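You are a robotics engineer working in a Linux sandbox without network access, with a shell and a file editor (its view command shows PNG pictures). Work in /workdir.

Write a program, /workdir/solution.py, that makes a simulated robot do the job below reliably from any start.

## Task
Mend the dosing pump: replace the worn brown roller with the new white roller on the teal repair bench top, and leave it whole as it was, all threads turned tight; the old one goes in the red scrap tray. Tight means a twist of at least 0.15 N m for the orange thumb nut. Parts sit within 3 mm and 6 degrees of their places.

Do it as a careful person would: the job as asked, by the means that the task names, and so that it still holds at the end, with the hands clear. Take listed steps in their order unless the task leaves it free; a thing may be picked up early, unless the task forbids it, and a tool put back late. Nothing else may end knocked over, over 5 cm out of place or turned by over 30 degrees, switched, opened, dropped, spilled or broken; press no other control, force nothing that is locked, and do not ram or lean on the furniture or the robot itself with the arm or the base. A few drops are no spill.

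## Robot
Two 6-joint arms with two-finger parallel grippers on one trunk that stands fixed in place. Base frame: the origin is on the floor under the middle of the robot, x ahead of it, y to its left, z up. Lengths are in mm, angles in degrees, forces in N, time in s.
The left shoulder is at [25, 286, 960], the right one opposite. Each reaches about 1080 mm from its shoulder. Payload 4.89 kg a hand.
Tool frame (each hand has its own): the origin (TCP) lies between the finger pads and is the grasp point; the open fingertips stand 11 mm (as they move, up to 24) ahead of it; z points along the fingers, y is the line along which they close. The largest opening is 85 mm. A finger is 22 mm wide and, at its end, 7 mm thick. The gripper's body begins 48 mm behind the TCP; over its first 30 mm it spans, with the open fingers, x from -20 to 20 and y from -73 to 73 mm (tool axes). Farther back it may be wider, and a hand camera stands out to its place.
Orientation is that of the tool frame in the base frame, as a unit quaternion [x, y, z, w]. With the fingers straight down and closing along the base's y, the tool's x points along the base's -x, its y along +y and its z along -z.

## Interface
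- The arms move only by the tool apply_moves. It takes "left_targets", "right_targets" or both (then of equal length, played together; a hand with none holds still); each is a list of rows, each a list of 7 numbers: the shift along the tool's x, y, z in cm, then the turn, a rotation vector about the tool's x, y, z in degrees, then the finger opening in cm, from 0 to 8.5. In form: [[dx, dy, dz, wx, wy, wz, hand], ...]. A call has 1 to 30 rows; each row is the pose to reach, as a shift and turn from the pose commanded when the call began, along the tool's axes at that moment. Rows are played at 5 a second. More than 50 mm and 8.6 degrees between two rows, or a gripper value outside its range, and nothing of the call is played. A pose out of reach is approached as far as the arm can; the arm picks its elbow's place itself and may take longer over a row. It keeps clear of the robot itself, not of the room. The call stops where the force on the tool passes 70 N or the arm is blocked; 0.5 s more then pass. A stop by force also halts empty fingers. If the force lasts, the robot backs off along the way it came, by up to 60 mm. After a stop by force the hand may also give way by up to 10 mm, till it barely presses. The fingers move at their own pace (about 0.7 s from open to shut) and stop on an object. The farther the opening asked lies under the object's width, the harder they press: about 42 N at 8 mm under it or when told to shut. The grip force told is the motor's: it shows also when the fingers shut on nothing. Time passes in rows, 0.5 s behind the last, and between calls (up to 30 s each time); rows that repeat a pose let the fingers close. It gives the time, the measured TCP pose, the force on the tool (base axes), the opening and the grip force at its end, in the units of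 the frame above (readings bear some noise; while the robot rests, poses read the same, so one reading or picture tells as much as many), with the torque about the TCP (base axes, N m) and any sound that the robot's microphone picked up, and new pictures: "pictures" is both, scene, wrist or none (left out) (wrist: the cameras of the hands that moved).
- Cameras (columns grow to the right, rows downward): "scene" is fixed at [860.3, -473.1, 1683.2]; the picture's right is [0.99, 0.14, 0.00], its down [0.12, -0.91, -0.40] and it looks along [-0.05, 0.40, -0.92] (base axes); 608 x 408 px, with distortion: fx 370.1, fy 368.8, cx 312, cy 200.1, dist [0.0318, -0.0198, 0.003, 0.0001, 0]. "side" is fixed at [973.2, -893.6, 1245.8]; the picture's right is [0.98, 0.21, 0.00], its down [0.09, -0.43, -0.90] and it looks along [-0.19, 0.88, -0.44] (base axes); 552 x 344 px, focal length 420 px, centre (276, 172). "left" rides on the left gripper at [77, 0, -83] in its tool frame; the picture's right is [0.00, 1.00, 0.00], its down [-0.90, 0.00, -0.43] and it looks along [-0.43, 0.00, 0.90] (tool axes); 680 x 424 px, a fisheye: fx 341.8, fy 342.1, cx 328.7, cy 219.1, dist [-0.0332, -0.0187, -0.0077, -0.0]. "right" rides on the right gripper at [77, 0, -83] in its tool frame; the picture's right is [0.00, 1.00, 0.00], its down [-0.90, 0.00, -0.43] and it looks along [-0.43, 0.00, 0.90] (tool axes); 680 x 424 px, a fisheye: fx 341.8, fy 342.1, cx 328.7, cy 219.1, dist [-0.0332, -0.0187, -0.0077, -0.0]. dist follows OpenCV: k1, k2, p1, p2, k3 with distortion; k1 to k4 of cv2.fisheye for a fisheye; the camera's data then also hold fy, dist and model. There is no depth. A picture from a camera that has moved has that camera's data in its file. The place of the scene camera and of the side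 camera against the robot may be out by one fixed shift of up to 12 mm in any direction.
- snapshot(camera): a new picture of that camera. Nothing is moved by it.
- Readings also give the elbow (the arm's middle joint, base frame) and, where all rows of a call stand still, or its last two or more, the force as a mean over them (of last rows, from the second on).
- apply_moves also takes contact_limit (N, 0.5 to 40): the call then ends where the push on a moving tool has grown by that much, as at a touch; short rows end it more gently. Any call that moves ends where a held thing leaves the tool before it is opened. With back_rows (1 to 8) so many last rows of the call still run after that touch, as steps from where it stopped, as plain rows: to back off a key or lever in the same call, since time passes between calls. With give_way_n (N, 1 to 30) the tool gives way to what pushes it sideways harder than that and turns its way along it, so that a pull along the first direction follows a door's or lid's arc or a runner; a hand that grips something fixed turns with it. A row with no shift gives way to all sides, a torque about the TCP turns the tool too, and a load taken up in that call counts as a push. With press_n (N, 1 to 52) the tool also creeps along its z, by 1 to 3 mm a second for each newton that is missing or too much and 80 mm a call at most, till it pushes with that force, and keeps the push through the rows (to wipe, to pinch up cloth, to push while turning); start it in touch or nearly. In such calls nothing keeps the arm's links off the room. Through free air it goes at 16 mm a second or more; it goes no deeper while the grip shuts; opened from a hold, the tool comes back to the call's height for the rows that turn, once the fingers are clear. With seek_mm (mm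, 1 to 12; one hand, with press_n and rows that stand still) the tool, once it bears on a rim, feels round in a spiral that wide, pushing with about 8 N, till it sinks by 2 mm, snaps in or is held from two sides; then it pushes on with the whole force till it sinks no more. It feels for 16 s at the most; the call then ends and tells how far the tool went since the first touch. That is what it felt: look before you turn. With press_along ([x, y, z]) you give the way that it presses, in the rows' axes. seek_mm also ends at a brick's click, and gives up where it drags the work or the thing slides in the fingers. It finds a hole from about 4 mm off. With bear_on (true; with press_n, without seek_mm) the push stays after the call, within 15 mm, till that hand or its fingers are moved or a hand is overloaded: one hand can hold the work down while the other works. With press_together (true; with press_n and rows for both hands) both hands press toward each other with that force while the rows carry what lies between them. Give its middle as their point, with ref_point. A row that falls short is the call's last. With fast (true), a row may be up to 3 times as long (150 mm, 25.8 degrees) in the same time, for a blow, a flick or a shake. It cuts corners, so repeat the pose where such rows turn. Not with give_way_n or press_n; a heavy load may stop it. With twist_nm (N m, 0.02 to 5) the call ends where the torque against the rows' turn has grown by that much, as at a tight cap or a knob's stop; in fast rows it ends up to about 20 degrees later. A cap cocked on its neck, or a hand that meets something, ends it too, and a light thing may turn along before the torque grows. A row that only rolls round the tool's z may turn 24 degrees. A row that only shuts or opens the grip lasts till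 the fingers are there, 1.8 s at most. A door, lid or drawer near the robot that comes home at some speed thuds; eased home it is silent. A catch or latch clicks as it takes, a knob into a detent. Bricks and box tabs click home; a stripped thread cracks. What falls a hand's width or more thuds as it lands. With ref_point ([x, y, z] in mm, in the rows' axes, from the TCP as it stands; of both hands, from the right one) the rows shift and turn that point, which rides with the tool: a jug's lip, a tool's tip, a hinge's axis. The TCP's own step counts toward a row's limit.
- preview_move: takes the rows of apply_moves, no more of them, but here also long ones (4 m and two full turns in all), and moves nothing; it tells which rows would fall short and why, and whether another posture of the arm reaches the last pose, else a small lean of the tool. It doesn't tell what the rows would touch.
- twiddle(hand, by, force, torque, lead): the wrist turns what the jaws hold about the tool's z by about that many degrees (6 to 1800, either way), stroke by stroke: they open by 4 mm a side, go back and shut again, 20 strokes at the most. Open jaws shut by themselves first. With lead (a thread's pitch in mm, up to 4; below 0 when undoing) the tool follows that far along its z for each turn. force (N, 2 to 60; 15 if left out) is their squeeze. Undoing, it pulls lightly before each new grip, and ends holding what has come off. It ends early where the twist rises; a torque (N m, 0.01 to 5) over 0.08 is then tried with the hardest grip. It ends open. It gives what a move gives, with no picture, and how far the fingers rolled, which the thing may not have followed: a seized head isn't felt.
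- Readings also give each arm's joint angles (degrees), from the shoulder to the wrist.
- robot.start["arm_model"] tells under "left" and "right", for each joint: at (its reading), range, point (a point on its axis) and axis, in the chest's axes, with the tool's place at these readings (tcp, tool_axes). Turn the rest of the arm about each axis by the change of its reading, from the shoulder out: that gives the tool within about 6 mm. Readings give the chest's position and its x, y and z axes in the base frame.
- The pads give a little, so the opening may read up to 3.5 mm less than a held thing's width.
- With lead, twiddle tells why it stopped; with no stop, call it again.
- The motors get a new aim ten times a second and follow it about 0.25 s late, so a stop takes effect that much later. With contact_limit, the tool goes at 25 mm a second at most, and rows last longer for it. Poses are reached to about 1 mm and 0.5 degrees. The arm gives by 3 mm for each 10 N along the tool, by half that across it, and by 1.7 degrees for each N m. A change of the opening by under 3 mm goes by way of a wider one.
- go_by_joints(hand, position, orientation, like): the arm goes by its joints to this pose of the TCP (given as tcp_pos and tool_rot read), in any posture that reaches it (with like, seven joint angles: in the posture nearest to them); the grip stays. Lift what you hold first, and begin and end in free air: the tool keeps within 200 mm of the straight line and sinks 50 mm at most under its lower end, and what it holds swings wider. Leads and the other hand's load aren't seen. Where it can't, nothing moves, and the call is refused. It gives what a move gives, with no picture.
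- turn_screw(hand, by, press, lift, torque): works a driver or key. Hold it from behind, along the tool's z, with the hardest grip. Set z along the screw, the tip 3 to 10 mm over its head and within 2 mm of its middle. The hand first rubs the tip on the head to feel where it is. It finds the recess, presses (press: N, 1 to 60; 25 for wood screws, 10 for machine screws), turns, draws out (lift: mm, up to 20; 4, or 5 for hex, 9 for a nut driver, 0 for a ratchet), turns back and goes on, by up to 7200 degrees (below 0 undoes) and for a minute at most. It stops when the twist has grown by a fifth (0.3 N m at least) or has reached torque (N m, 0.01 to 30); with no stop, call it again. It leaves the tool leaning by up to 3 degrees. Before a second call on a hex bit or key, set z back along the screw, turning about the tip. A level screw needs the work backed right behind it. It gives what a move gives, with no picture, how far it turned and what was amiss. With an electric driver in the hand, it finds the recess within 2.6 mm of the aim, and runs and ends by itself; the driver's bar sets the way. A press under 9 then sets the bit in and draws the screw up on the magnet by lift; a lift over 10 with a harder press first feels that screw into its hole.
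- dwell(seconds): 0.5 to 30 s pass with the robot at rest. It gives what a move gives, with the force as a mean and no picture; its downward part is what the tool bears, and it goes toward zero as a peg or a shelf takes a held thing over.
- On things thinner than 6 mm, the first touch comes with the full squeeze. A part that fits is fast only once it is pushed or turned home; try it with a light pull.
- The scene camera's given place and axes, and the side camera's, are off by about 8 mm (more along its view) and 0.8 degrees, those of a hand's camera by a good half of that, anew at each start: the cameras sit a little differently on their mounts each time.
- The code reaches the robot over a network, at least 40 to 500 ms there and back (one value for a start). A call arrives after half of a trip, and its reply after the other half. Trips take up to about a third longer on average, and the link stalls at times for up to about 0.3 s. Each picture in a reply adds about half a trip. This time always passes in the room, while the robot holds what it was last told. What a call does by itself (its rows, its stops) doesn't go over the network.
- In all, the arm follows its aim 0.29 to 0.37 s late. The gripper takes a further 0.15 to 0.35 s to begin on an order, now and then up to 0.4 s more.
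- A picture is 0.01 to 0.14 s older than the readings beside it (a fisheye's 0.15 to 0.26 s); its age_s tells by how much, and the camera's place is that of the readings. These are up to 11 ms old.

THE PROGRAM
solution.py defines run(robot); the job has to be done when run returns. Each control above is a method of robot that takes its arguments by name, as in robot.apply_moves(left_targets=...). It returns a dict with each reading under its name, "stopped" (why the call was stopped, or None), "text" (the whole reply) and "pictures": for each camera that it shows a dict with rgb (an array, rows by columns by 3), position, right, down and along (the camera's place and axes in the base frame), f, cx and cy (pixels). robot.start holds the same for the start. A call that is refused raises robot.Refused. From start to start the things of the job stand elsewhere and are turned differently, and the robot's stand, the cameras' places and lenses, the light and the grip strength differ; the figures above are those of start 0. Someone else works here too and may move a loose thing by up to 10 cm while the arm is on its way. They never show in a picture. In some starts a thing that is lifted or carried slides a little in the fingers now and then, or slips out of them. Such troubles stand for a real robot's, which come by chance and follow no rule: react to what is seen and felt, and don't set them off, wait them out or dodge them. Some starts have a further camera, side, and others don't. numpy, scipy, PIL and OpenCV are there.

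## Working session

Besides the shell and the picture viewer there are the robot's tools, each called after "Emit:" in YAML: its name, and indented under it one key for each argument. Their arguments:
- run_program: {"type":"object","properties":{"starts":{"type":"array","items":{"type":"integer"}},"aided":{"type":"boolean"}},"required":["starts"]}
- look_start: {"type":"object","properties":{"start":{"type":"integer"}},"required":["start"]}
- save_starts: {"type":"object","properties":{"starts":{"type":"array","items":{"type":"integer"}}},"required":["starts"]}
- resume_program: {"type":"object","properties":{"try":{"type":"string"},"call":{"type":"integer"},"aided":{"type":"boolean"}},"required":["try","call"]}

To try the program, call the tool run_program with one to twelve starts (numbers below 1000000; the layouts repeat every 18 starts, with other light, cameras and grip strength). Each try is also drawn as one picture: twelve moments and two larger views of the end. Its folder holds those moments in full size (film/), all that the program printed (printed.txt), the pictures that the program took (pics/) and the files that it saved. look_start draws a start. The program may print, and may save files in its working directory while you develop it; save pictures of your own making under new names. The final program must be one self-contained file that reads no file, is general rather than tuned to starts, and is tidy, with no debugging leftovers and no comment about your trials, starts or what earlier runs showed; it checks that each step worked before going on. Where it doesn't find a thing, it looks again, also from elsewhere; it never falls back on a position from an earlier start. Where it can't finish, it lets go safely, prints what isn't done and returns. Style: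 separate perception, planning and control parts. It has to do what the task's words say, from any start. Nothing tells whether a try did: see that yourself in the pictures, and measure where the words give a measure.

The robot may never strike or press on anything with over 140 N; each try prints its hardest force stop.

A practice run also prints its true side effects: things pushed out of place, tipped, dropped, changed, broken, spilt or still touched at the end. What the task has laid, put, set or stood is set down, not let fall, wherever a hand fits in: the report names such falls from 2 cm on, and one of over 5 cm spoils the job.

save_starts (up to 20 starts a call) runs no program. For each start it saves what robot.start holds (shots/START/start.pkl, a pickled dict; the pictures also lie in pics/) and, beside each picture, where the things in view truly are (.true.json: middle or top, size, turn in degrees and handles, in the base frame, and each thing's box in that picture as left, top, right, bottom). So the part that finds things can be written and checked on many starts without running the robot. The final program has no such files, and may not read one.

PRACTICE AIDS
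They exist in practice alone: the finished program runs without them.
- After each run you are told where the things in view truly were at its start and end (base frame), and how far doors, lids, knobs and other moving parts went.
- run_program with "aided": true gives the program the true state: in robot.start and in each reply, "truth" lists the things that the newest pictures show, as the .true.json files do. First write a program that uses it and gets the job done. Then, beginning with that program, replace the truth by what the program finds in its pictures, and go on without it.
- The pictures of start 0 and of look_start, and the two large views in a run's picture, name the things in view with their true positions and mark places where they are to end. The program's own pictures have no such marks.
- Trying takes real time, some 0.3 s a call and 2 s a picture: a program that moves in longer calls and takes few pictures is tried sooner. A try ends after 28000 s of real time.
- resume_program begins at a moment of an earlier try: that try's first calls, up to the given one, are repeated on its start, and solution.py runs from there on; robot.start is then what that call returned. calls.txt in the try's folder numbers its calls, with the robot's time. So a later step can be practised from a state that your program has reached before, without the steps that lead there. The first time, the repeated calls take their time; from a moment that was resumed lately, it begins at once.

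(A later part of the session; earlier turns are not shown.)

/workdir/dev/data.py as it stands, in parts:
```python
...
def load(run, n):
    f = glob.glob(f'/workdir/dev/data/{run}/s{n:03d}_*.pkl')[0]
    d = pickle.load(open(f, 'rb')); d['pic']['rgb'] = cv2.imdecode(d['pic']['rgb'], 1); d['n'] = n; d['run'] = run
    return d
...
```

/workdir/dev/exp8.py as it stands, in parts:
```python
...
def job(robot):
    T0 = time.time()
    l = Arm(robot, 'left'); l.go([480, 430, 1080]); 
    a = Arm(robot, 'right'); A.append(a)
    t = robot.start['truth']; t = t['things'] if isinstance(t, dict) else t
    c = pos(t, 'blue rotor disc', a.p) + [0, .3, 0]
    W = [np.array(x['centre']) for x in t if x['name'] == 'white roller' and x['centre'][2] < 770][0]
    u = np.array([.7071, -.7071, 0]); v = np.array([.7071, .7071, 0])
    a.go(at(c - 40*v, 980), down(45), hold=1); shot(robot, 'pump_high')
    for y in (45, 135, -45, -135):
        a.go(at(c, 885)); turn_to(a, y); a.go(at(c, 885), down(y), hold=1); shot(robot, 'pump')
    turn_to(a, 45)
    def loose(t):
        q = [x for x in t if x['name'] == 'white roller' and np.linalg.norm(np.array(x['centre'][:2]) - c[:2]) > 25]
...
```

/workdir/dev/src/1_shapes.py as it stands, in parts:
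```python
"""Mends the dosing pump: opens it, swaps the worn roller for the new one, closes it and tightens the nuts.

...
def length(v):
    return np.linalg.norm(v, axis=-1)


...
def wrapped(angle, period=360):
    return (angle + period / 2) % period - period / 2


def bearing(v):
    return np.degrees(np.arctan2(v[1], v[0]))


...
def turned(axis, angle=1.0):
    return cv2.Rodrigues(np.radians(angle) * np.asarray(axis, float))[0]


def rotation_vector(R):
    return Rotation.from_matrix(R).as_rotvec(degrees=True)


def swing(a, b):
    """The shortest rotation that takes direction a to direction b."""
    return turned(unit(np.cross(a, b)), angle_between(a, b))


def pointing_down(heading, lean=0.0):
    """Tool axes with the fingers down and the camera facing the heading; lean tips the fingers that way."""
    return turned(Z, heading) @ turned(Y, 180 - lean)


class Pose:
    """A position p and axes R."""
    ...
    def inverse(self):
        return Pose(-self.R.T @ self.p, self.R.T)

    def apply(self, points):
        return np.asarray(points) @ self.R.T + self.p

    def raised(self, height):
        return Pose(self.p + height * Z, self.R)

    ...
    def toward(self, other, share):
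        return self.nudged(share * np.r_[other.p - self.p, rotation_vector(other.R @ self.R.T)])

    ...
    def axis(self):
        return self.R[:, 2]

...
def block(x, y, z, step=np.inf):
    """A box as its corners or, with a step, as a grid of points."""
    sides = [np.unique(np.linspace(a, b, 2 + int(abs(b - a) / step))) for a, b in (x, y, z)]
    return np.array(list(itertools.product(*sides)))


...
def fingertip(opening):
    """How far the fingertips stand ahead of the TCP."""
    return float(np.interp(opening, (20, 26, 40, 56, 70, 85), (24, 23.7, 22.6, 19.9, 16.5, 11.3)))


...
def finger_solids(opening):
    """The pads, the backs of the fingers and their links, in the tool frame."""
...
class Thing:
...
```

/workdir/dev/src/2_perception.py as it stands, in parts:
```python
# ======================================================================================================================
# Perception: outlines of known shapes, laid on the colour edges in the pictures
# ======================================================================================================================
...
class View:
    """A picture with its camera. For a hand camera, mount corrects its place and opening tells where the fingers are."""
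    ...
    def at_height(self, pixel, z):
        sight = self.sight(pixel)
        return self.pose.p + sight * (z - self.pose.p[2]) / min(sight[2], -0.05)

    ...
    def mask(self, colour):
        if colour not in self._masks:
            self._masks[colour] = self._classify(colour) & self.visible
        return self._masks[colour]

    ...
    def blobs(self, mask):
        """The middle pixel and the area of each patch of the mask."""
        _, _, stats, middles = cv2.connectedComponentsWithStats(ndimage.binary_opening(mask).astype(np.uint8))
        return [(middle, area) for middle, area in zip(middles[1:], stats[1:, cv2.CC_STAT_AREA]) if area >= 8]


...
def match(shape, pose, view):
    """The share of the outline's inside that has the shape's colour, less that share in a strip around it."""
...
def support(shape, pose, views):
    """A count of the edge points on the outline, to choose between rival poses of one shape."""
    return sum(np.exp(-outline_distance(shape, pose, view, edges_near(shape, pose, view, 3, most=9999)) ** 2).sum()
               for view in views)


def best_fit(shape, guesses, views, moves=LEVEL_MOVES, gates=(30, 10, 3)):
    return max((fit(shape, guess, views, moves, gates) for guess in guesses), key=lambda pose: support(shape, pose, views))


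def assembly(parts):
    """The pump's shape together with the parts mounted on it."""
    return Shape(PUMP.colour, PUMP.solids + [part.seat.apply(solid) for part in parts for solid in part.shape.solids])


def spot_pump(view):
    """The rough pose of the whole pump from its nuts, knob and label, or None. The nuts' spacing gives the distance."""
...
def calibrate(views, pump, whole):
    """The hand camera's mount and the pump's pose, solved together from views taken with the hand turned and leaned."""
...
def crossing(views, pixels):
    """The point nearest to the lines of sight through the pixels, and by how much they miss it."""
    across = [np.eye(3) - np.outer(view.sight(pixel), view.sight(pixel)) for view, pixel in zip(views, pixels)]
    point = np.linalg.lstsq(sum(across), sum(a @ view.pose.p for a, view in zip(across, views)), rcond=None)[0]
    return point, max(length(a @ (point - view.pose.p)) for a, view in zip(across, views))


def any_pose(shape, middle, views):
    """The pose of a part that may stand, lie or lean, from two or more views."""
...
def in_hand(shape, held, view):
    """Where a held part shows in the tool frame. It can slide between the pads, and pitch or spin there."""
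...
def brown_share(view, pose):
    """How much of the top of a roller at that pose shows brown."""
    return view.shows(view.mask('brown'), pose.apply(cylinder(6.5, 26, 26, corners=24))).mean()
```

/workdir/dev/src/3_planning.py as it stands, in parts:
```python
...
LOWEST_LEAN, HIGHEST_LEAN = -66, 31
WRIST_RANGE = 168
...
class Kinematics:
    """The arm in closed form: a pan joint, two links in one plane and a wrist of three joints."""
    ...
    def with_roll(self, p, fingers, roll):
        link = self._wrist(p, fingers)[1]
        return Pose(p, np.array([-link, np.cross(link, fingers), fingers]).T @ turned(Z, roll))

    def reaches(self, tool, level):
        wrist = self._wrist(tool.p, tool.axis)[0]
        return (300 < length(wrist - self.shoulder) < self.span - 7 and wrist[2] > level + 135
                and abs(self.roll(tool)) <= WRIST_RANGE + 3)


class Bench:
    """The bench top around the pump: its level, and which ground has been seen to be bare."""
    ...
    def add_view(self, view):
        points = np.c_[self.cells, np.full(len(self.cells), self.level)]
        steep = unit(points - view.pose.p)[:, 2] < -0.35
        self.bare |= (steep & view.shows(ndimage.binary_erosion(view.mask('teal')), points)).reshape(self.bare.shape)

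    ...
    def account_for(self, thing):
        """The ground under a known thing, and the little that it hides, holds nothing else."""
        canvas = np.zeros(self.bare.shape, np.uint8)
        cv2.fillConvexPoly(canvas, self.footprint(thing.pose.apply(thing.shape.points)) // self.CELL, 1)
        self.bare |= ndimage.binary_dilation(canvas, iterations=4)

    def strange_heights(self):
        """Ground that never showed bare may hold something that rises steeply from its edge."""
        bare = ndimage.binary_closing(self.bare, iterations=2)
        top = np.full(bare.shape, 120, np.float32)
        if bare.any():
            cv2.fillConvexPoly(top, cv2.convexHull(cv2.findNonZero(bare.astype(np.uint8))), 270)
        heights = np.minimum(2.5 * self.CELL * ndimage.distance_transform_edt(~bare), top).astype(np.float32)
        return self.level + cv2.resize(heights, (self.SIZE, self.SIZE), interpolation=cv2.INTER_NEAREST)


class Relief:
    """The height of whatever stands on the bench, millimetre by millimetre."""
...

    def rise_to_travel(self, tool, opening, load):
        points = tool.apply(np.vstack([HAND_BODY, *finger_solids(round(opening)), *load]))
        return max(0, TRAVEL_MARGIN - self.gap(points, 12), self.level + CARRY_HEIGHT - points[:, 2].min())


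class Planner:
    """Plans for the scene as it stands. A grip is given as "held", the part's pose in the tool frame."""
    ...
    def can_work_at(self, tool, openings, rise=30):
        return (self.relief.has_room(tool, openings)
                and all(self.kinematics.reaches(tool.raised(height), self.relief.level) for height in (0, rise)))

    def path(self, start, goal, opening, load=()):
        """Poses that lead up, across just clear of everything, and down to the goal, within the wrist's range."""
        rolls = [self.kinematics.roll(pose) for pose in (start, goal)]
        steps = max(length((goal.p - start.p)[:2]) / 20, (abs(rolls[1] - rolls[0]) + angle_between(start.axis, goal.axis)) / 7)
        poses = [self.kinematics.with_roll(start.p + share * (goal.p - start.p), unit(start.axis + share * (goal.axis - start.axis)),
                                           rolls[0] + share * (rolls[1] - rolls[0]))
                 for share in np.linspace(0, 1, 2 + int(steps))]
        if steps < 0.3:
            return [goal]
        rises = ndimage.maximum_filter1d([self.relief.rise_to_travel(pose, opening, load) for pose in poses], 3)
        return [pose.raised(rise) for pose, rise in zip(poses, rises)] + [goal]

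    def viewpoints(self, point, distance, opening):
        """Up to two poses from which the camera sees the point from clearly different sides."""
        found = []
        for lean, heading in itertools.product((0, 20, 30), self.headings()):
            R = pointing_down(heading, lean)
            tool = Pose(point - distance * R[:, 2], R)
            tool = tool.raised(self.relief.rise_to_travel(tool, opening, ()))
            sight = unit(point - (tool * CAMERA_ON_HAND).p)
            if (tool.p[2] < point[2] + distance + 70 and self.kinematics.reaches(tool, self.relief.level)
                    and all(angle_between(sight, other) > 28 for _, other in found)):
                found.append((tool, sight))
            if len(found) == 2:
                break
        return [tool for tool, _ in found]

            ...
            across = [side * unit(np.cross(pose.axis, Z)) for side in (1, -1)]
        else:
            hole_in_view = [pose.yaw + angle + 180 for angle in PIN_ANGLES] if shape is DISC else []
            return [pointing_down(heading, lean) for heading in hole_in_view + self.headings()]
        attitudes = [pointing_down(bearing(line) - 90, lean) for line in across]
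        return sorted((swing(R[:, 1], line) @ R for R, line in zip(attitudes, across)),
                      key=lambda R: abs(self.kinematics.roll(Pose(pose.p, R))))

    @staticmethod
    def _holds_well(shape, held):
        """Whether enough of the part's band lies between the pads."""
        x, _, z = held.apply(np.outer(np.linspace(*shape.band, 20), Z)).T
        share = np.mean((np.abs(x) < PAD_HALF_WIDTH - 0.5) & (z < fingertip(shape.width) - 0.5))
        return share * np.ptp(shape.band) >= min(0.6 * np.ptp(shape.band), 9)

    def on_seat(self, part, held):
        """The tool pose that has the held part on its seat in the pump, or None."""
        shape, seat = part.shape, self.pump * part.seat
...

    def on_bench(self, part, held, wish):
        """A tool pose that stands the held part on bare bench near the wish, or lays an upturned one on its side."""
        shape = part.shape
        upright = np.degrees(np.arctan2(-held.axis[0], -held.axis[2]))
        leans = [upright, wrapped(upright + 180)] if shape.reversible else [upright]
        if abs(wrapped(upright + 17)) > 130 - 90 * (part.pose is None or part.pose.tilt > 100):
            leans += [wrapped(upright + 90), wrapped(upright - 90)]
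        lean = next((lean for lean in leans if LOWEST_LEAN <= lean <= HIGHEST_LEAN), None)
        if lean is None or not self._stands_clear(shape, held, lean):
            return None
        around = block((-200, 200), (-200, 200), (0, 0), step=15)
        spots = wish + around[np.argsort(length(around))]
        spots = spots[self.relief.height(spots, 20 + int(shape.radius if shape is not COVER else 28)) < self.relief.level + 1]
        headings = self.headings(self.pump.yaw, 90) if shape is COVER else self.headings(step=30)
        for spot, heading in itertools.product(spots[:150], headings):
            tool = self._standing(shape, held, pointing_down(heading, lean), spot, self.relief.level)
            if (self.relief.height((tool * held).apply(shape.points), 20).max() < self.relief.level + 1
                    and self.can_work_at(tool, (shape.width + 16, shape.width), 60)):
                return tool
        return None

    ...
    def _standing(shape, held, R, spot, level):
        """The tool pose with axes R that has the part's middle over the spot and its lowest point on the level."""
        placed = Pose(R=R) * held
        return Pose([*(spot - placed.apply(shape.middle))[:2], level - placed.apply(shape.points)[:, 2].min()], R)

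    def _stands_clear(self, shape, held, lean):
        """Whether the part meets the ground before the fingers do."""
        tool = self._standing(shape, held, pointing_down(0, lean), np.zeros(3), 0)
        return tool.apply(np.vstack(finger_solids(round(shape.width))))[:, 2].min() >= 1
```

```bash
cd /workdir/dev; python3 - <<'E'
s=open('src/3_planning.py').read()
a=s.index("    def on_bench(self"); b=s.index("    @staticmethod\n    def _standing")
s=s[:a]+'''    def on_bench(self, part, held, wish, tilt=0):
        """A tool pose that sets the held part down at that tilt, on bare bench near the wish, or None."""
        shape, level = part.shape, self.relief.level
        around = block((-200, 200), (-200, 200), (0, 0), step=15)
        spots = wish + around[np.argsort(length(around))]
        spots = spots[self.relief.height(spots, 44) < level + 1]
        headings = self.headings(self.pump.yaw, 90) if shape is COVER else self.headings(step=30)
        for lean, spot, heading in itertools.product(self._leans(shape, held, tilt), spots[:200], headings):
            tool = self._standing(shape, held, pointing_down(heading, lean), spot, level)
            if (self.relief.height((tool * held).apply(shape.points), 22).max() < level + 1
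                    and self.can_work_at(tool, (shape.width + 16, shape.width), 60)):
                return tool
        return None

    def in_tray(self, part, held, tray, tilt=0):
        """A tool pose that sets the held part down at that tilt on the tray's floor, or None."""
        inside = block((-36, 36), (-22, 22), (0, 0), step=12)
        spots = tray.apply(inside[np.argsort(length(inside))])
        headings = self.headings(self.kinematics.outward(tray.p), step=30)
        for lean, spot, heading in itertools.product(self._leans(part.shape, held, tilt), spots, headings):
            tool = self._standing(part.shape, held, pointing_down(heading, lean), spot, tray.p[2] + TRAY_FLOOR)
            if self.can_work_at(tool, (part.shape.width + 12,), 45):
                return tool
        return None

    def _leans(self, shape, held, tilt):
        """The leans of the tool that give the held part that tilt and let it meet the ground before the fingers do."""
        upright = np.degrees(np.arctan2(-held.axis[0], -held.axis[2]))
        fingers = np.vstack(finger_solids(round(shape.width)))
        leans = {round(wrapped(upright + side * tilt, 180 if shape.reversible else 360), 1) for side in (1, -1)}
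        return [lean for lean in leans if LOWEST_LEAN <= lean <= HIGHEST_LEAN
                and self._standing(shape, held, pointing_down(0, lean), np.zeros(3), 0).apply(fingers)[:, 2].min() >= 1]

'''+s[b:]
a=s.index("\n    def _stands_clear")
s=s[:a]+'''

class Scene:
    """The things of the job and what is known of their places."""

    def __init__(self, pump):
        self.pump, self.bench = Thing('pump', PUMP), Bench(pump)
        self.tray, self.new_roller = Thing('scrap tray', TRAY), Thing('white roller', WHITE_ROLLER)
        self.nuts = [Thing(f'{name} thumb nut', NUT, seat=Pose((side * STUD_X, 0, NUT_SEAT)), mounted=True)
                     for name, side in (('left', -1), ('right', 1))]
        self.cover = Thing('cover', COVER, seat=Pose(COVER_SEAT * Z), mounted=True)
        self.disc = Thing('rotor disc', DISC, seat=Pose(DISC_SEAT * Z), mounted=True)
        self.rollers = [Thing('roller', WHITE_ROLLER, seat=Pose(pin + ROLLER_SEAT * Z), mounted=True) for pin in PINS]
        self.parts = [*self.nuts, self.cover, self.disc, *self.rollers, self.new_roller]
        self.place_pump(pump)

    def place_pump(self, pose):
        self.pump.pose = pose
        for part in self.parts:
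            if part.mounted:
                part.pose = pose * part.seat

    def turn_rotor(self, angle):
        for part in (self.disc, *self.rollers):
            part.seat = Pose(R=turned(Z, angle)) * part.seat
        self.place_pump(self.pump.pose)

    def pump_outline(self):
        return assembly([part for part in (*self.nuts, self.cover) if part.mounted])

    def solids(self, things):
        return [thing.pose.apply(solid) for thing in things if thing.pose
                for solid in (TRAY_BULK if thing is self.tray else thing.shape.bulk)]

    def relief(self, without=None):
        things = [thing for thing in (self.pump, self.tray, *self.parts) if thing.pose]
        for thing in things:
            self.bench.account_for(thing)
        pins = [(self.pump.pose * Pose(R=self.disc.seat.R)).apply(pin) for pin in PIN_SOLIDS]
        return Relief(self.bench, self.solids([thing for thing in things if thing is not without]) + pins)

    def over_pump(self, point, margin=0):
        local = self.pump.pose.inverse().apply(point)[:2]
        return ((local > PUMP.points.min(0)[:2] - margin) & (local < PUMP.points.max(0)[:2] + margin)).all()

    def in_tray(self, point):
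        return bool(self.tray.pose) and (np.abs(self.tray.pose.inverse().apply(point)[:2]) < (61, 46)).all()

    def track_pump(self, view):
        """Follows the pump in a close view. False if it isn't about where it was."""
        shape, old = self.pump_outline(), self.pump.pose
        new = fit(shape, old, [view], gates=(14, 6, 2.5))
        if support(shape, new, [view]) < 130:
            return False
        self.place_pump(old.toward(new, 0.6) if length(new.p - old.p) < 0.8 else new)
        return True

    def find_pump(self, view):
        """Finds the pump again by its label, in a view from high up."""
        shape, old = self.pump_outline(), self.pump.pose
        labels = [view.at_height(pixel, old.p[2] + LABEL[2]) for pixel, _ in view.blobs(view.mask('yellow'))]
        guesses = [Pose(label - R @ LABEL, R) for label in labels[:4] for R in (turned(Z, a) @ old.R for a in range(0, 360, 20))]
        pose = best_fit(shape, [old, *guesses], [view])
        if match(shape, pose, view) < 0.5:
            return False
        self.place_pump(pose)
        return True

    def find_tray(self, view):
        found = sightings(TRAY, view, self.bench.level, [])
        middles = [view.at_height(pixel, self.bench.level + 13) - 13 * Z for pixel in found]
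        guesses = [Pose(middle, turned(Z, yaw)) for middle in middles for yaw in (0, 45, 90, 135)]
        pose = best_fit(TRAY, guesses, [view]) if guesses else None
        if pose is None or match(TRAY, pose, view) < 0.6:
            return False
        self.tray.pose = pose
        return True

    def confirm(self, part, view):
        """Refines the place of a loose part. False if it isn't about where it was."""
        pose = fit(part.shape, part.pose, [view])
        if length(pose.p - part.pose.p) > 5 or match(part.shape, pose, view) < GOOD_MATCH - 0.2 * (part.shape is BROWN_ROLLER):
            return False
        part.pose = pose
        return True

    def sightings(self, part, view):
        """Patches that may be the part and aren't explained by other things."""
        colours = {'pale': ('pale', 'not teal'), 'brown': ('orange',)}.get(part.shape.colour, (part.shape.colour,))
        others = [thing for thing in (self.pump, *self.parts) if thing is not part and thing.shape.colour in colours]
        return sightings(part.shape, view, self.bench.level, self.solids(others))

    def plausible(self, point):
        """Whether a part could rest at that point, as against a drawing of one on something upright."""
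        height = point[2] - self.bench.level
        return -5 < height < (115 if self.over_pump(point, 30) else 40) and self.bench.near_bare(point)

    def recognise(self, part, views):
        """The part's pose from two views, or None."""
        pairs = itertools.product(*(self.sightings(part, view) for view in views))
        crossings = sorted((crossing(views, pair) for pair in pairs), key=lambda found: found[1])
        for middle, miss in [found for found in crossings if self.plausible(found[0])][:4]:
            if miss < 3 + part.shape.radius / 4:
                pose = any_pose(part.shape, middle, views)
                if np.mean([match(part.shape, pose, view) for view in views]) > GOOD_MATCH - 0.2:
                    return self._at_rest(part.shape, pose, views)
        return None

    def _at_rest(self, shape, pose, views):
        """A part that seems to stand on the bench stands on it exactly."""
        if pose.tilt > 10 or abs(pose.p[2] - self.bench.level) > 4:
            return pose
        return fit(shape, Pose([*pose.p[:2], self.bench.level], swing(pose.axis, Z) @ pose.R), views)

    def off_seat(self, part):
        """How far the part is from its seat: sideways, upward and in tilt."""
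        x, y, z = part.pose.p - (self.pump.pose * part.seat).p
        return np.hypot(x, y), z, part.pose.tilt


'''
s=s.replace('''    def strange_heights(self):''','''    def near_bare(self, point):
        return self.bare.ravel()[length(self.cells - point[:2]) < 22].any()

    def strange_heights(self):''')
s=s.replace('''    def rise_to_travel(self, tool, opening, load):
        points = tool.apply(np.vstack([HAND_BODY, *finger_solids(round(opening)), *load]))
''','''    def rise_to_travel(self, tool, carried):
        """How far the hand, with the solids that it carries, has to rise from that pose to move about freely."""
        points = tool.apply(np.vstack([HAND_BODY, *carried]))
''')
s=s.replace("def path(self, start, goal, opening, load=()):","def path(self, start, goal, carried, stride):").replace("(goal.p - start.p)[:2]) / 20,","(goal.p - start.p)[:2]) / stride,").replace("rise_to_travel(pose, opening, load)","rise_to_travel(pose, carried)")
s=s.replace("def viewpoints(self, point, distance, opening):","def viewpoints(self, point, distance):").replace("rise_to_travel(tool, opening, ())","rise_to_travel(tool, finger_solids(FULL_OPENING))")
open('src/3_planning.py','w').write(s)
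E
cat > src/4_control.py <<'E'
# ======================================================================================================================
# Control: moves of the arm, and the skills built on them
# ======================================================================================================================

LEAST_TORQUE, AIMED_TORQUE = 0.15, 0.27
NUT_OPENING, NUT_GRIP_DEPTH = 36, 6
PARKING = {'left thumb nut': (-130, -40, 0), 'right thumb nut': (105, -110, 0), 'cover': (0, -140, 0), 'rotor disc': (-125, -125, 0)}
SPARE_PARKING = (-140, 20, 0)
# Views for calibration: heading against the way out from the shoulder, lean, and shift outward and to the left.
CALIBRATION_VIEWS = ((0, 22, 0, 0), (0, 0, -45, 0), (90, 0, 0, 30), (90, -30, -15, 0), (-90, -30, -15, 0), (-90, 0, 0, -30),
                     (-160, 0, -40, 0))


class Unfinished(Exception):
    """A step can't be done."""


class Setback(Exception):
    """A step has failed in a way that another attempt may mend."""


class Arm:
    """One arm. Every move is worked out from the pose last measured, so each one also corrects the one before."""

    def __init__(self, robot, side):
        self.robot, self.side = robot, side
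        self.bias = np.zeros(3)
        self._note(robot.start)
        self.opening = min(self.width, FULL_OPENING)

    def _note(self, reply):
        self._reading = Pose(reply[f'{self.side}_tcp_pos'], Rotation.from_quat(reply[f'{self.side}_tool_rot']).as_matrix())
        self.width, self.roll = reply[f'{self.side}_width'], reply[f'{self.side}_joint angles'][-1]
        self.torque = np.array(reply[f'{self.side}_torque'])
        return bool(reply['stopped'])

    @property
    def pose(self):
        return Pose(self._reading.p + self.bias, self._reading.R)

    def _play(self, steps, **options):
        """Plays poses given in the tool frame. True if the call was stopped."""
        rows = [[*map(float, step.p / 10), *map(float, rotation_vector(step.R)), self.opening / 10] for step in steps]
        return self._note(self.robot.apply_moves(**{f'{self.side}_targets': rows}, **options))

    def follow(self, poses, stride=30, **options):
        """Moves through the poses in rows of at most the stride. True if it was stopped on the way."""
        rows = []
        for a, b in zip([self.pose, *poses], poses):
            count = 1 + int(max(length(b.p - a.p) / stride, length(rotation_vector(a.R.T @ b.R)) / 8) - 1e-6)
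            rows += [a.toward(b, share) for share in np.linspace(0, 1, count + 1)[1:]]
        for first in range(0, len(rows), 27):
            part = rows[first:first + 27]
            if first:
                part.insert(0, self.pose.toward(part[0], 0.5))
            if length(part[0].p - self.pose.p) > 48 or length(rotation_vector(self.pose.R.T @ part[0].R)) > 8.5:
                return True
            if self._play([self.pose.inverse() * pose for pose in part], **options):
                return True
        return False

    def feel(self, goal, limit, stride=1.5):
        """Creeps toward the goal. True if it touched something."""
        return self.follow([goal], stride, contact_limit=limit)

    def align(self, goal, tolerance=0.3):
        """Corrects until the play in the joints is taken up."""
        for _ in range(5):
            error = self.pose.inverse() * goal
            if length((goal.p - self.pose.p)[:2]) < tolerance and abs(error.p[2]) < 1 and length(rotation_vector(error.R)) < 0.4:
                return
            if self.follow([goal, goal], contact_limit=6):
                return

    def grip(self, opening):
        self.opening = float(np.clip(opening, 0, FULL_OPENING))
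        self._play([Pose()])

    def spin(self, angle, pivot=np.zeros(3), pitch=0.0, step=23.9, **options):
        """Rolls about the tool's z through the pivot, advancing along a thread of that pitch. True if it was stopped."""
        angles = np.linspace(0, angle, 2 + int(abs(angle) / step))[1:]
        return self._play([Pose(pivot - turned(Z, a) @ pivot + pitch * a / 360 * Z, turned(Z, a)) for a in angles], **options)

    def seek(self):
        """Presses straight down and feels round for the hole or pin below."""
        self._play([Pose()] * 3, press_n=8, seek_mm=4, press_along=[float(v) for v in -self.pose.R[2]])

    def rest(self, seconds=0.5):
        self._note(self.robot.dwell(seconds=seconds))

    def twist(self):
        """The torque about the vertical, averaged at rest."""
        readings = []
        for _ in range(3):
            self.rest()
            readings.append(self.torque[2])
        return np.mean(readings)

    def look(self, mount):
        self.rest()
        view = View(self.robot.snapshot(camera=self.side)['pictures'][self.side], mount, self.width)
        self.bias += 0.2 * np.clip(view.tool.p - self.pose.p, -2, 2)
        return view


class Worker:
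    """The skills of the job. Each checks its own result, and raises Setback or Unfinished if it has failed."""

    def __init__(self, robot):
        self.robot, self.arm = robot, Arm(robot, 'right')
        self.kinematics = Kinematics(robot.start, 'right')
        self.mount, self.scene = np.zeros(6), None
        self.load = self.held = None

    # Moving and looking

    def planner(self, without=None):
        return Planner(self.kinematics, self.scene.relief(without), self.scene.pump.pose)

    def check_load(self):
        """Raises Setback if the part has left the fingers."""
        if self.load and self.arm.width < self.load.shape.width / 2:
            part, self.load = self.load, None
            part.last_seen = self.arm.pose.p
            raise Setback(f'the {part.name} slipped out of the fingers')

    def travel(self, goal, opening=None):
        arm = self.arm
        carried = [*finger_solids(round(arm.width))]
        if self.load:
            carried.append(self.held.apply(self.load.shape.points))
        elif opening is not None:
            arm.opening = min(opening, FULL_OPENING)
            carried += finger_solids(round(arm.opening))
        stride = 22 if self.load else 32
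        for _ in range(3):
            stopped = arm.follow(self.planner().path(arm.pose, goal, carried, stride), stride + 3)
            self.check_load()
            if stopped:
                arm.follow([arm.pose.raised(30)])
            elif length(arm.pose.p - goal.p) < 4 and length(rotation_vector(arm.pose.R.T @ goal.R)) < 1.5:
                return
        raise Setback('the hand could not get where it was going')

    def look(self):
        view = self.arm.look(self.mount)
        self.check_load()
        if self.scene:
            self.scene.bench.add_view(view)
        return view

    def look_from(self, tool):
        self.travel(tool, FULL_OPENING)
        return self.look()

    def fixed_view(self, camera='scene'):
        return View(self.robot.snapshot(camera=camera)['pictures'][camera])

    def overview(self, point):
        """Pictures of a wide stretch of bench around the point, one after the other."""
        return (self.look_from(tool) for tool in self.planner().viewpoints(point, 190))

    def watch_pump(self, view):
        """Follows the pump in that view, and returns how far it has moved. Raises Setback if it had to be found again."""
        before = self.scene.pump.pose
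        if self.scene.track_pump(view):
            return length(self.scene.pump.pose.p - before.p)
        self.arm.follow([self.arm.pose.raised(50)])
        if not any(self.scene.find_pump(view) for view in self.overview(before.p + 40 * Z)):
            raise Unfinished('the pump is out of sight')
        raise Setback('the pump was not where it had been')

    # Getting to know the bench

    def withdraw_left_arm(self):
        """Draws the idle hand back in front of its own shoulder, where it is in nobody's way."""
        left = Arm(self.robot, 'left')
        home = Kinematics(self.robot.start, 'left').shoulder + (420, 10, 120)
        left.follow([Pose([*left.pose.p[:2], max(left.pose.p[2], home[2])], left.pose.R), Pose(home, left.pose.R)], 40)

    def first_views(self):
        """Ever more pictures in which the pump may show: from the fixed cameras, then from a sweep of the hand."""
        yield self.fixed_view()
        if 'side' in self.robot.start['pictures']:
            yield self.fixed_view('side')
        for heading in (0, -25, 25, 50):
            way = turned(Z, heading) @ X
            self.arm.follow([Pose(self.kinematics.shoulder + 560 * way + 130 * Z, pointing_down(heading, 15))])
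            yield self.look()
            yield self.fixed_view()

    def survey(self):
        """Finds the pump, calibrates the hand camera on it, maps the bench and finds the tray and the new roller."""
        self.withdraw_left_arm()
        first, rough = next(((view, pose) for view in self.first_views() for pose in [spot_pump(view)] if pose), (None, None))
        if rough is None:
            raise Unfinished('the pump is nowhere to be seen')
        scene = self.scene = Scene(rough)
        scene.bench.add_view(first)
        scene.find_tray(first)
        high, near = next(((view, pose) for view in self.overview(rough.p + 50 * Z) for pose in [spot_pump(view)] if pose), (None, None))
        if near is None:
            raise Unfinished('the hand camera does not find the pump')
        scene.place_pump(near)
        outward = self.kinematics.outward(near.p)
        views = [high]
        for heading, lean, out, left in CALIBRATION_VIEWS:
            R = pointing_down(outward + heading, lean)
            tool = Pose(near.p + (NUT_SEAT + NUT_TOP) * Z + turned(Z, outward) @ (out, left, 0) - 62 * R[:, 2], R)
            if self.kinematics.reaches(tool, near.p[2]):
                views.append(self.look_from(tool))
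        self.mount, pump, misfit = calibrate(views, near, scene.pump_outline())
        if len(views) < 5 or misfit > 0.8:
            raise Unfinished('the hand camera could not be calibrated on the pump')
        scene = self.scene = Scene(pump)
        first.pose = Pose(first.pose.p + pump.p - rough.p, first.pose.R)
        for view in (first, *views):
            scene.bench.add_view(view)
        if not (scene.find_tray(high) or scene.find_tray(first)):
            self.search_tray()
        found = [view.at_height(pixel, pump.p[2] + 13) for view in (first, high) for pixel in scene.sightings(scene.new_roller, view)]
        scene.new_roller.last_seen = next((point for point in found if scene.plausible(point)), pump.p)
        self.search(scene.new_roller)

    def ring_of_stations(self):
        pump = self.scene.pump.pose
        return [pump.apply(turned(Z, angle) @ X * radius + 10 * Z) for radius in (170, 330) for angle in (-90, -150, -30, 180, 0)]

    def search_tray(self):
        scene = self.scene
        stations = ([scene.tray.pose.p] if scene.tray.pose else []) + self.ring_of_stations()
        if not any(scene.find_tray(view) for station in stations for view in self.overview(station)):
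            raise Unfinished('the scrap tray is nowhere to be seen')

    def stations(self, part):
        """Where to look for a part: where it was last, where the fixed camera shows something like it, then all round."""
        scene = self.scene
        level = scene.bench.level
        yield np.r_[part.last_seen[:2], level + (50 if scene.over_pump(part.last_seen) else 12)]
        view = self.fixed_view()
        found = [view.at_height(pixel, level + 12) for pixel in scene.sightings(part, view)]
        yield from sorted(filter(scene.plausible, found), key=lambda point: length(point - part.last_seen))[:3]
        yield scene.pump.pose.p + 50 * Z
        yield from self.ring_of_stations()

    def search(self, part):
        """Finds a part in whatever pose it has come to rest."""
        part.pose, part.mounted = None, False
        for station in self.stations(part):
            for _ in range(3):
                views = [self.look_from(tool) for tool in self.planner().viewpoints(station, 70)]
                pose = self.scene.recognise(part, views) if len(views) == 2 else None
                if pose is None:
                    break
                middle = pose.apply(part.shape.middle)
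                if length(middle - station) < 50:
                    part.pose = pose
                    return
                station = middle
        raise Unfinished(f'the {part.name} is nowhere to be seen')

    def lose_track(self, part, why):
        part.last_seen, part.pose, part.mounted = part.pose.p, None, False
        raise Setback(f'the {part.name} {why}')

    # Picking up and setting down

    def descend(self, goal, limit=6):
        """Comes down onto the goal in stages, each correcting the last. True if something was in the way."""
        for height, stride in ((9, 5), (3, 3), (0, 2)):
            if self.arm.pose.p[2] > goal.p[2] + height + 1 and self.arm.feel(goal.raised(height), limit, stride):
                return True
        self.arm.align(goal)
        return False

    def take(self, part, tool, opening):
        """Looks once more, grips the part and lifts it free."""
        arm, scene, shape, planned = self.arm, self.scene, part.shape, part.pose
        self.travel(tool.raised(28), opening)
        view = self.look()
        if part.mounted:
            self.watch_pump(view)
        elif not scene.confirm(part, view):
            self.lose_track(part, 'was not where it had been')
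        tool = part.pose * planned.inverse() * tool
        blocked = self.descend(tool)
        if not blocked:
            arm.grip(0)
        if blocked or abs(arm.width - shape.width) > 4:
            arm.grip(opening)
            arm.feel(arm.pose.raised(30), 10, 5)
            if part.mounted and blocked:
                raise Setback(f'the fingers did not get round the {part.name}')
            self.lose_track(part, 'could not be gripped')
        standing = not part.mounted and part.pose.tilt < 1
        if standing:
            scene.confirm(part, self.look())
        self.hold(part, arm.pose.inverse() * part.pose)
        self.lift(shape.entry + 5)

    def hold(self, part, held):
        """Notes the part as the hand's load. The fingers have centred it between them."""
        held.p[1] -= held.apply(np.mean(part.shape.band) * Z)[1]
        self.load, self.held = part, held
        part.last_seen, part.pose, part.mounted = part.pose.p, None, False

    def lift(self, height):
        goal = self.arm.pose.raised(height)
        for limit in (8, 12, 16):
            touched = self.arm.feel(goal, limit, 4)
            self.check_load()
            if not touched:
                return
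        raise Unfinished(f'the {self.load.name} does not come free')

    def release(self, spare=12):
        """Lets go of the load where it is and rises clear of it."""
        part, arm = self.load, self.arm
        part.pose, self.load = arm.pose * self.held, None
        arm.grip(part.shape.width + spare)
        arm.follow([arm.pose.raised(30)], 12)

    def lower(self, tool):
        """Lowers the load until it is borne. False if it met something well above the ground."""
        arm = self.arm
        if not arm.feel(tool.raised(5), 3, 4):
            self.check_load()
            arm.feel(tool.raised(-5), 2.5, 1.2)
        self.check_load()
        return arm.pose.p[2] < tool.p[2] + 14

    def wished_spot(self, part):
        return self.scene.pump.pose.apply(PARKING.get(part.name, SPARE_PARKING))

    def park(self, tilt=0):
        """Sets the load down on bare bench."""
        part, planner = self.load, self.planner()
        plans = (planner.on_bench(part, self.held, self.wished_spot(part), t) for t in (tilt, 0, 10, 25, 50, 90))
        tool = next(filter(None, plans), None)
        if tool is None:
            raise Unfinished(f'there is no room for the {part.name}')
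        self.travel(tool.raised(22))
        self.lower(tool)
        self.release()
        pose, level = part.pose, self.scene.bench.level
        if pose.tilt < 10:
            part.pose = Pose([*pose.p[:2], level], swing(pose.axis, Z) @ pose.R)
        if pose.tilt >= 10 or not self.scene.confirm(part, self.look()):
            part.last_seen = pose.p
            self.search(part)

    def fetch(self, part, next_places):
        """Takes the part so that it can go on to its next place, first setting it upright or in the open if need be."""
        for _ in range(5):
            planner = self.planner(without=part)
            grasp = planner.grasp(part, lambda held: next_places(planner, held))
            if grasp:
                return self.take(part, *grasp)
            for tilt in (0, max(part.pose.tilt - 90, 20), part.pose.tilt):
                grasp = planner.grasp(part, lambda held: planner.on_bench(part, held, self.wished_spot(part), tilt))
                if grasp:
                    self.take(part, *grasp)
                    self.park(tilt)
                    break
            else:
                break
        raise Unfinished(f'there is no way to grip the {part.name}')

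    def persist(self, part, attempt, done):
        """Makes attempts with the part until done() holds, finding it again or setting it down after each setback."""
        for _ in range(12):
            try:
                if self.load is None and part.pose is None:
                    self.search(part)
                if self.load is None and done():
                    return
                attempt()
            except Setback as setback:
                print(f'Trying again: {setback}.')
        raise Unfinished(f'the {part.name} gave too much trouble')

    # Taking the pump apart

    def take_off(self, part):
        """Moves a part from the pump to the bench."""
        def attempt():
            if part.shape is NUT and part.mounted:
                self.unscrew(part)
            if self.load is None:
                self.fetch(part, lambda planner, held: planner.on_bench(part, held, self.wished_spot(part)))
            self.park()

        self.persist(part, attempt, lambda: not self.scene.over_pump(part.pose.apply(part.shape.middle), part.shape.width / 2))

    def view_of_rotor(self):
        view = self.look_from(self.planner().viewpoints(self.scene.pump.pose.p + DISC_SEAT * Z, 70)[0])
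        self.watch_pump(view)
        return view

    def retried(self, action):
        for _ in range(3):
            try:
                return action()
            except Setback as setback:
                print(f'Trying again: {setback}.')
        raise Unfinished('the pump could not be examined')

    def measure_rotor(self):
        """Reads the rotor's angle from the holes in its disc."""
        view, disc = self.view_of_rotor(), self.scene.disc
        pose = best_fit(DISC, [disc.pose * Pose(R=turned(Z, spin)) for spin in range(0, 120, 15)], [view], gates=(8, 3))
        if match(DISC, pose, view) < GOOD_MATCH - 0.2 or length(pose.p - disc.pose.p) > 3:
            raise Setback('the rotor disc did not show clearly')
        self.scene.turn_rotor(wrapped(pose.yaw - disc.pose.yaw, 120))

    def identify_worn_roller(self):
        view, scene = self.view_of_rotor(), self.scene
        worn = max(scene.rollers, key=lambda roller: brown_share(view, roller.pose))
        if brown_share(view, worn.pose) < 0.5:
            raise Setback('no brown roller showed on the rotor')
        worn.name, worn.shape, scene.new_roller.seat = 'worn roller', BROWN_ROLLER, worn.seat
        return worn

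    def scrap(self, part):
        """Sets the part down in the tray."""
        scene, placed = self.scene, []

        def in_tray(planner, held, tilts=(0, 90, 30, 60)):
            return next(filter(None, (planner.in_tray(part, held, scene.tray.pose, tilt) for tilt in tilts)), None)

        def attempt():
            if self.load is None:
                tilt = 0 if part.pose.tilt < 45 else 90
                keeps_attitude = self.planner(part).grasp(part, lambda held: in_tray(self.planner_now, held, (tilt,)))
                self.fetch(part, lambda planner, held: in_tray(planner, held, (tilt,)) if keeps_attitude else in_tray(planner, held))
            tool, expected = in_tray(self.planner(), self.held), scene.tray.pose.p
            if tool is None:
                raise Unfinished('the tray is out of reach')
            self.travel(tool.raised(36))
            if not scene.find_tray(self.look()):
                self.search_tray()
            if length(scene.tray.pose.p - expected) > 8:
                raise Setback('the tray was not where it had been')
            if not self.lower(tool):
                self.lift(25)
                raise Setback('something was in the way in the tray')
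            self.release(spare=10)
            view = self.look()
            scene.find_tray(view)
            if not any(scene.in_tray(view.at_height(pixel, scene.bench.level + 15)) for pixel in scene.sightings(part, view)):
                self.lose_track(part, 'did not show in the tray')
            placed.append(True)

        self.persist(part, attempt, lambda: bool(placed) and scene.in_tray(part.pose.apply(part.shape.middle)))

    # Putting it together

    def has_slid(self, view):
        """Checks the load's place in the fingers, and takes the new one if it has changed."""
        shape = self.load.shape
        held, score = in_hand(shape, self.held, view)
        change = self.held.inverse() * held
        slid = length(change.p) > 1.8 or length(rotation_vector(change.R)) > 2.5
        if slid and score > 0.6:
            self.held = held
            return True
        return False

    def insert(self, part):
        """Brings the held part over its pins and down onto its seat. A nut stops where its thread begins."""
        arm, shape = self.arm, part.shape
        stop = THREAD_LENGTH if shape is NUT else 0

        def seated():
            tool = self.planner().on_seat(part, self.held)
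            if tool is None:
                self.park()
                raise Setback(f'the {part.name} did not sit well in the fingers')
            return tool

        self.has_slid(self.look())
        self.travel(seated().raised(shape.entry + 12))
        view = self.look()
        if self.watch_pump(view) > 5:
            raise Setback('the pump had moved')
        if shape.colour != 'pale':
            self.has_slid(view)
        tool = seated()
        if not self.descend(tool.raised(shape.entry + 2), limit=4):
            self.check_load()
            arm.feel(arm.pose.raised(tool.p[2] + stop - 3 - arm.pose.p[2]), 4)
        self.check_load()
        if arm.pose.p[2] > tool.p[2] + stop + 1.5:
            arm.seek()
            self.check_load()
        height = arm.pose.p[2] - tool.p[2] - stop
        if not -3 < height < max(2.5, shape.entry - 12):
            self.lift(shape.entry + 8 - height)
            self.park()
            raise Setback(f'the {part.name} did not go onto its seat')
        return height

    def put_on(self, part):
        """Moves a part from the bench onto its seat in the pump."""
        scene = self.scene

        def attempt():
            if self.load is None:
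                self.fetch(part, lambda planner, held: planner.on_seat(part, held))
            height = self.insert(part)
            if part.shape is NUT:
                self.tighten(part)
            self.release(spare=9)
            part.mounted = True
            scene.place_pump(scene.pump.pose)
            if part.shape.colour != 'pale':
                self.check_seated(part)
            elif height > 1.5:
                self.press_home(part)

        self.persist(part, attempt, lambda: part.mounted)

    def check_seated(self, part):
        view = self.look()
        self.watch_pump(view)
        pose = fit(part.shape, part.pose, [view], np.array([[0.2, 0, 0, 0, 0, 0], [0, 0.2, 0, 0, 0, 0], [0, 0, 5, 0, 0, 0]]))
        if match(part.shape, pose, view) < GOOD_MATCH - 0.2 or length(pose.p - part.pose.p) > 2.2:
            self.lose_track(part, 'did not show on its seat')

    def press_home(self, part):
        """Presses a part down with the fingertips, either side of what stands up through it, and checks its height."""
        scene, opening = self.scene, 30 if part.shape is COVER else 8
        top = part.pose.apply(part.shape.points[:, 2].max() * Z)
        heading = scene.pump.pose.yaw + 90 if part.shape is COVER else bearing(scene.pump.pose.p - top)
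        tool = Pose(top + fingertip(opening) * Z, pointing_down(heading))
        self.travel(tool.raised(part.shape.entry + 8), opening)
        self.arm.align(tool.raised(part.shape.entry + 8))
        self.arm.feel(tool.raised(-5), 8)
        height = self.arm.pose.p[2] - tool.p[2]
        self.arm.follow([tool.raised(part.shape.entry + 8)])
        if abs(height) > 2:
            self.lose_track(part, 'did not sit on its seat')

    # Threads

    def regrip(self, nut, rise, roll):
        """Opens, turns the wrist back to that roll, centres on the nut, which is so far up its stud, and grips it."""
        arm = self.arm
        if arm.opening != NUT_OPENING:
            arm.grip(NUT_OPENING)
        arm.spin(roll - arm.roll)
        self.watch_pump(self.look())
        tool = self.kinematics.with_roll(self.nut_grip(nut, rise), -Z, roll)
        if self.descend(tool):
            arm.feel(tool.raised(30), 10, 5)
            raise Setback(f'the fingers did not get round the {nut.name}')
        arm.grip(0)
        if abs(arm.width - NUT.width) > 3:
            arm.grip(NUT_OPENING)
            arm.feel(tool.raised(30), 10, 5)
            self.lose_track(nut, 'could not be gripped')

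    def nut_grip(self, nut, rise):
        """The TCP's place for gripping a nut that is so far up its stud."""
        height = rise + np.mean(NUT.band) - NUT_GRIP_DEPTH + fingertip(NUT.width)
        return (self.scene.pump.pose * nut.seat).p + height * Z

    def comes_off(self, height):
        """A light pull on the gripped nut. True if it followed."""
        start = self.arm.pose.p[2]
        self.arm.feel(self.arm.pose.raised(height), 4)
        return self.arm.pose.p[2] - start > height - 1.5 or self.arm.width < NUT.width / 2

    def unscrew(self, nut):
        """Undoes the nut, stroke by stroke, and ends holding it clear of the stud."""
        arm, rise = self.arm, 0.0
        self.travel(self.kinematics.with_roll(self.nut_grip(nut, 25), -Z, WRIST_RANGE), NUT_OPENING)
        for _ in range(12):
            self.regrip(nut, min(rise, THREAD_LENGTH), WRIST_RANGE)
            nut.pose = (self.scene.pump.pose * nut.seat).raised(min(rise, THREAD_LENGTH))
            held, before = arm.pose.inverse() * nut.pose, arm.roll
            arm.spin(-WRIST_RANGE - before, pitch=THREAD_PITCH)
            rise += THREAD_PITCH * (before - arm.roll) / 360
            if rise > THREAD_LENGTH - 0.5 and self.comes_off(8):
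                self.hold(nut, held)
                return self.lift(5)
        raise Unfinished(f'the {nut.name} does not come off')

    def start_thread(self, nut):
        """Turns the held nut on its stud until a light pull no longer lifts it. Returns the turn since it caught."""
        arm = self.arm
        for _ in range(3):
            pivot = self.held.apply(NUT_TOP * Z) * (1, 1, 0)
            arm.spin(-WRIST_RANGE - arm.roll, pivot)
            arm.follow([arm.pose.raised(-0.7)])
            before = arm.roll
            arm.spin(WRIST_RANGE - before, pivot, THREAD_PITCH, twist_nm=0.12)
            turn, low = arm.roll - before, arm.pose
            if not self.comes_off(5):
                return turn
            self.check_load()
            arm.feel(low.raised(-3), 4)
        self.lift(NUT.entry)
        self.park()
        raise Setback(f'the {nut.name} did not catch the thread')

    def tighten(self, nut):
        """Runs the held nut down its stud and pulls it tight. Ends gripping it."""
        arm = self.arm
        rise = THREAD_LENGTH - THREAD_PITCH * self.start_thread(nut) / 360
        self.load, nut.pose = None, self.scene.pump.pose * nut.seat
        for _ in range(12):
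            self.regrip(nut, max(rise, 0), -WRIST_RANGE)
            before = arm.roll
            met = arm.spin(WRIST_RANGE - before, pitch=THREAD_PITCH, twist_nm=0.12)
            rise -= THREAD_PITCH * (arm.roll - before) / 360
            if met and self.pull_tight(nut, max(rise, 0)):
                self.load, self.held = nut, arm.pose.inverse() * nut.pose
                return
        raise Unfinished(f'the {nut.name} does not come tight')

    def pull_tight(self, nut, rise):
        """Turns the nut on in small steps until the torque is well over the least. False if it doesn't build up."""
        arm = self.arm
        arm.grip(NUT_OPENING)
        self.regrip(nut, rise, min(arm.roll, 60))
        idle, torque = arm.twist(), 0
        for _ in range(12):
            arm.spin(float(np.clip((AIMED_TORQUE - torque) * 50, 3, 8)), step=2)
            torque = arm.twist() - idle
            if torque > AIMED_TORQUE:
                return True
        return torque > LEAST_TORQUE + 0.07

    # Leaving

    def stand_back(self):
        """Sets down whatever is still held and takes the hand clear of the bench."""
        arm = self.arm
        if self.load:
            try:
                self.park()
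            except (Setback, Unfinished):
                pass
        if arm.opening < arm.width + 5:
            arm.grip(arm.width + 10)
        if self.scene:
            way = turned(Z, self.kinematics.outward(arm.pose.p)) @ X
            arm.follow([arm.pose.raised(40)])
            home = np.r_[(self.kinematics.shoulder + 620 * way)[:2], self.scene.bench.level + 300]
            self.travel(self.kinematics.with_roll(home, -Z, arm.roll), FULL_OPENING)


E
cat > src/5_job.py <<'E'
# ======================================================================================================================
# The job
# ======================================================================================================================

def steps(worker):
    """Does the job, naming each step before it begins."""
    yield 'find the pump, the tray and the new roller'
    worker.survey()
    scene = worker.scene
    for part in (*scene.nuts, scene.cover):
        yield f'take off the {part.name}'
        worker.take_off(part)
    yield 'take off the rotor disc'
    worker.retried(worker.measure_rotor)
    worker.take_off(scene.disc)
    yield 'put the worn roller in the scrap tray'
    worker.scrap(worker.retried(worker.identify_worn_roller))
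    for part in (scene.new_roller, scene.disc, scene.cover, *scene.nuts):
        yield f'fit the {part.name}'
        worker.put_on(part)


def run(robot):
    worker, step = Worker(robot), None
    try:
        for step in steps(worker):
            print(f'Next: {step}.')
        print('The pump is mended.')
    except (Unfinished, Setback, robot.Refused) as trouble:
        print(f'Not done: "{step}" and the steps after it, because {trouble}.')
    try:
        worker.stand_back()
    except (Setback, robot.Refused) as trouble:
        print(f'The hand has stopped short of its resting place: {trouble}.')
E
python3 - <<'E'
s=open('/workdir/dev/src/4_control.py').read()
s=s.replace('''                tilt = 0 if part.pose.tilt < 45 else 90
                keeps_attitude = self.planner(part).grasp(part, lambda held: in_tray(self.planner_now, held, (tilt,)))
                self.fetch(part, lambda planner, held: in_tray(planner, held, (tilt,)) if keeps_attitude else in_tray(planner, held))
''','''                as_it_lies = (0,) if part.pose.tilt < 45 else (90,)
                self.fetch(part, lambda planner, held: in_tray(planner, held, as_it_lies), in_tray)
''')
s=s.replace('''    def fetch(self, part, next_places):
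        """Takes the part so that it can go on to its next place, first setting it upright or in the open if need be."""
''','''    def fetch(self, part, *next_places):
        """Takes the part so that it can go on to one of the places, first setting it upright or in the open if need be."""
''').replace('''            grasp = planner.grasp(part, lambda held: next_places(planner, held))
            if grasp:
                return self.take(part, *grasp)
''','''            for place in next_places:
                grasp = planner.grasp(part, lambda held: place(planner, held))
                if grasp:
                    return self.take(part, *grasp)
''')
open('/workdir/dev/src/4_control.py','w').write(s)
E
cat src/[1-5]_*.py > main.py; wc -l main.py; python3 -c "import main"
```

```text
1587 main.py
```

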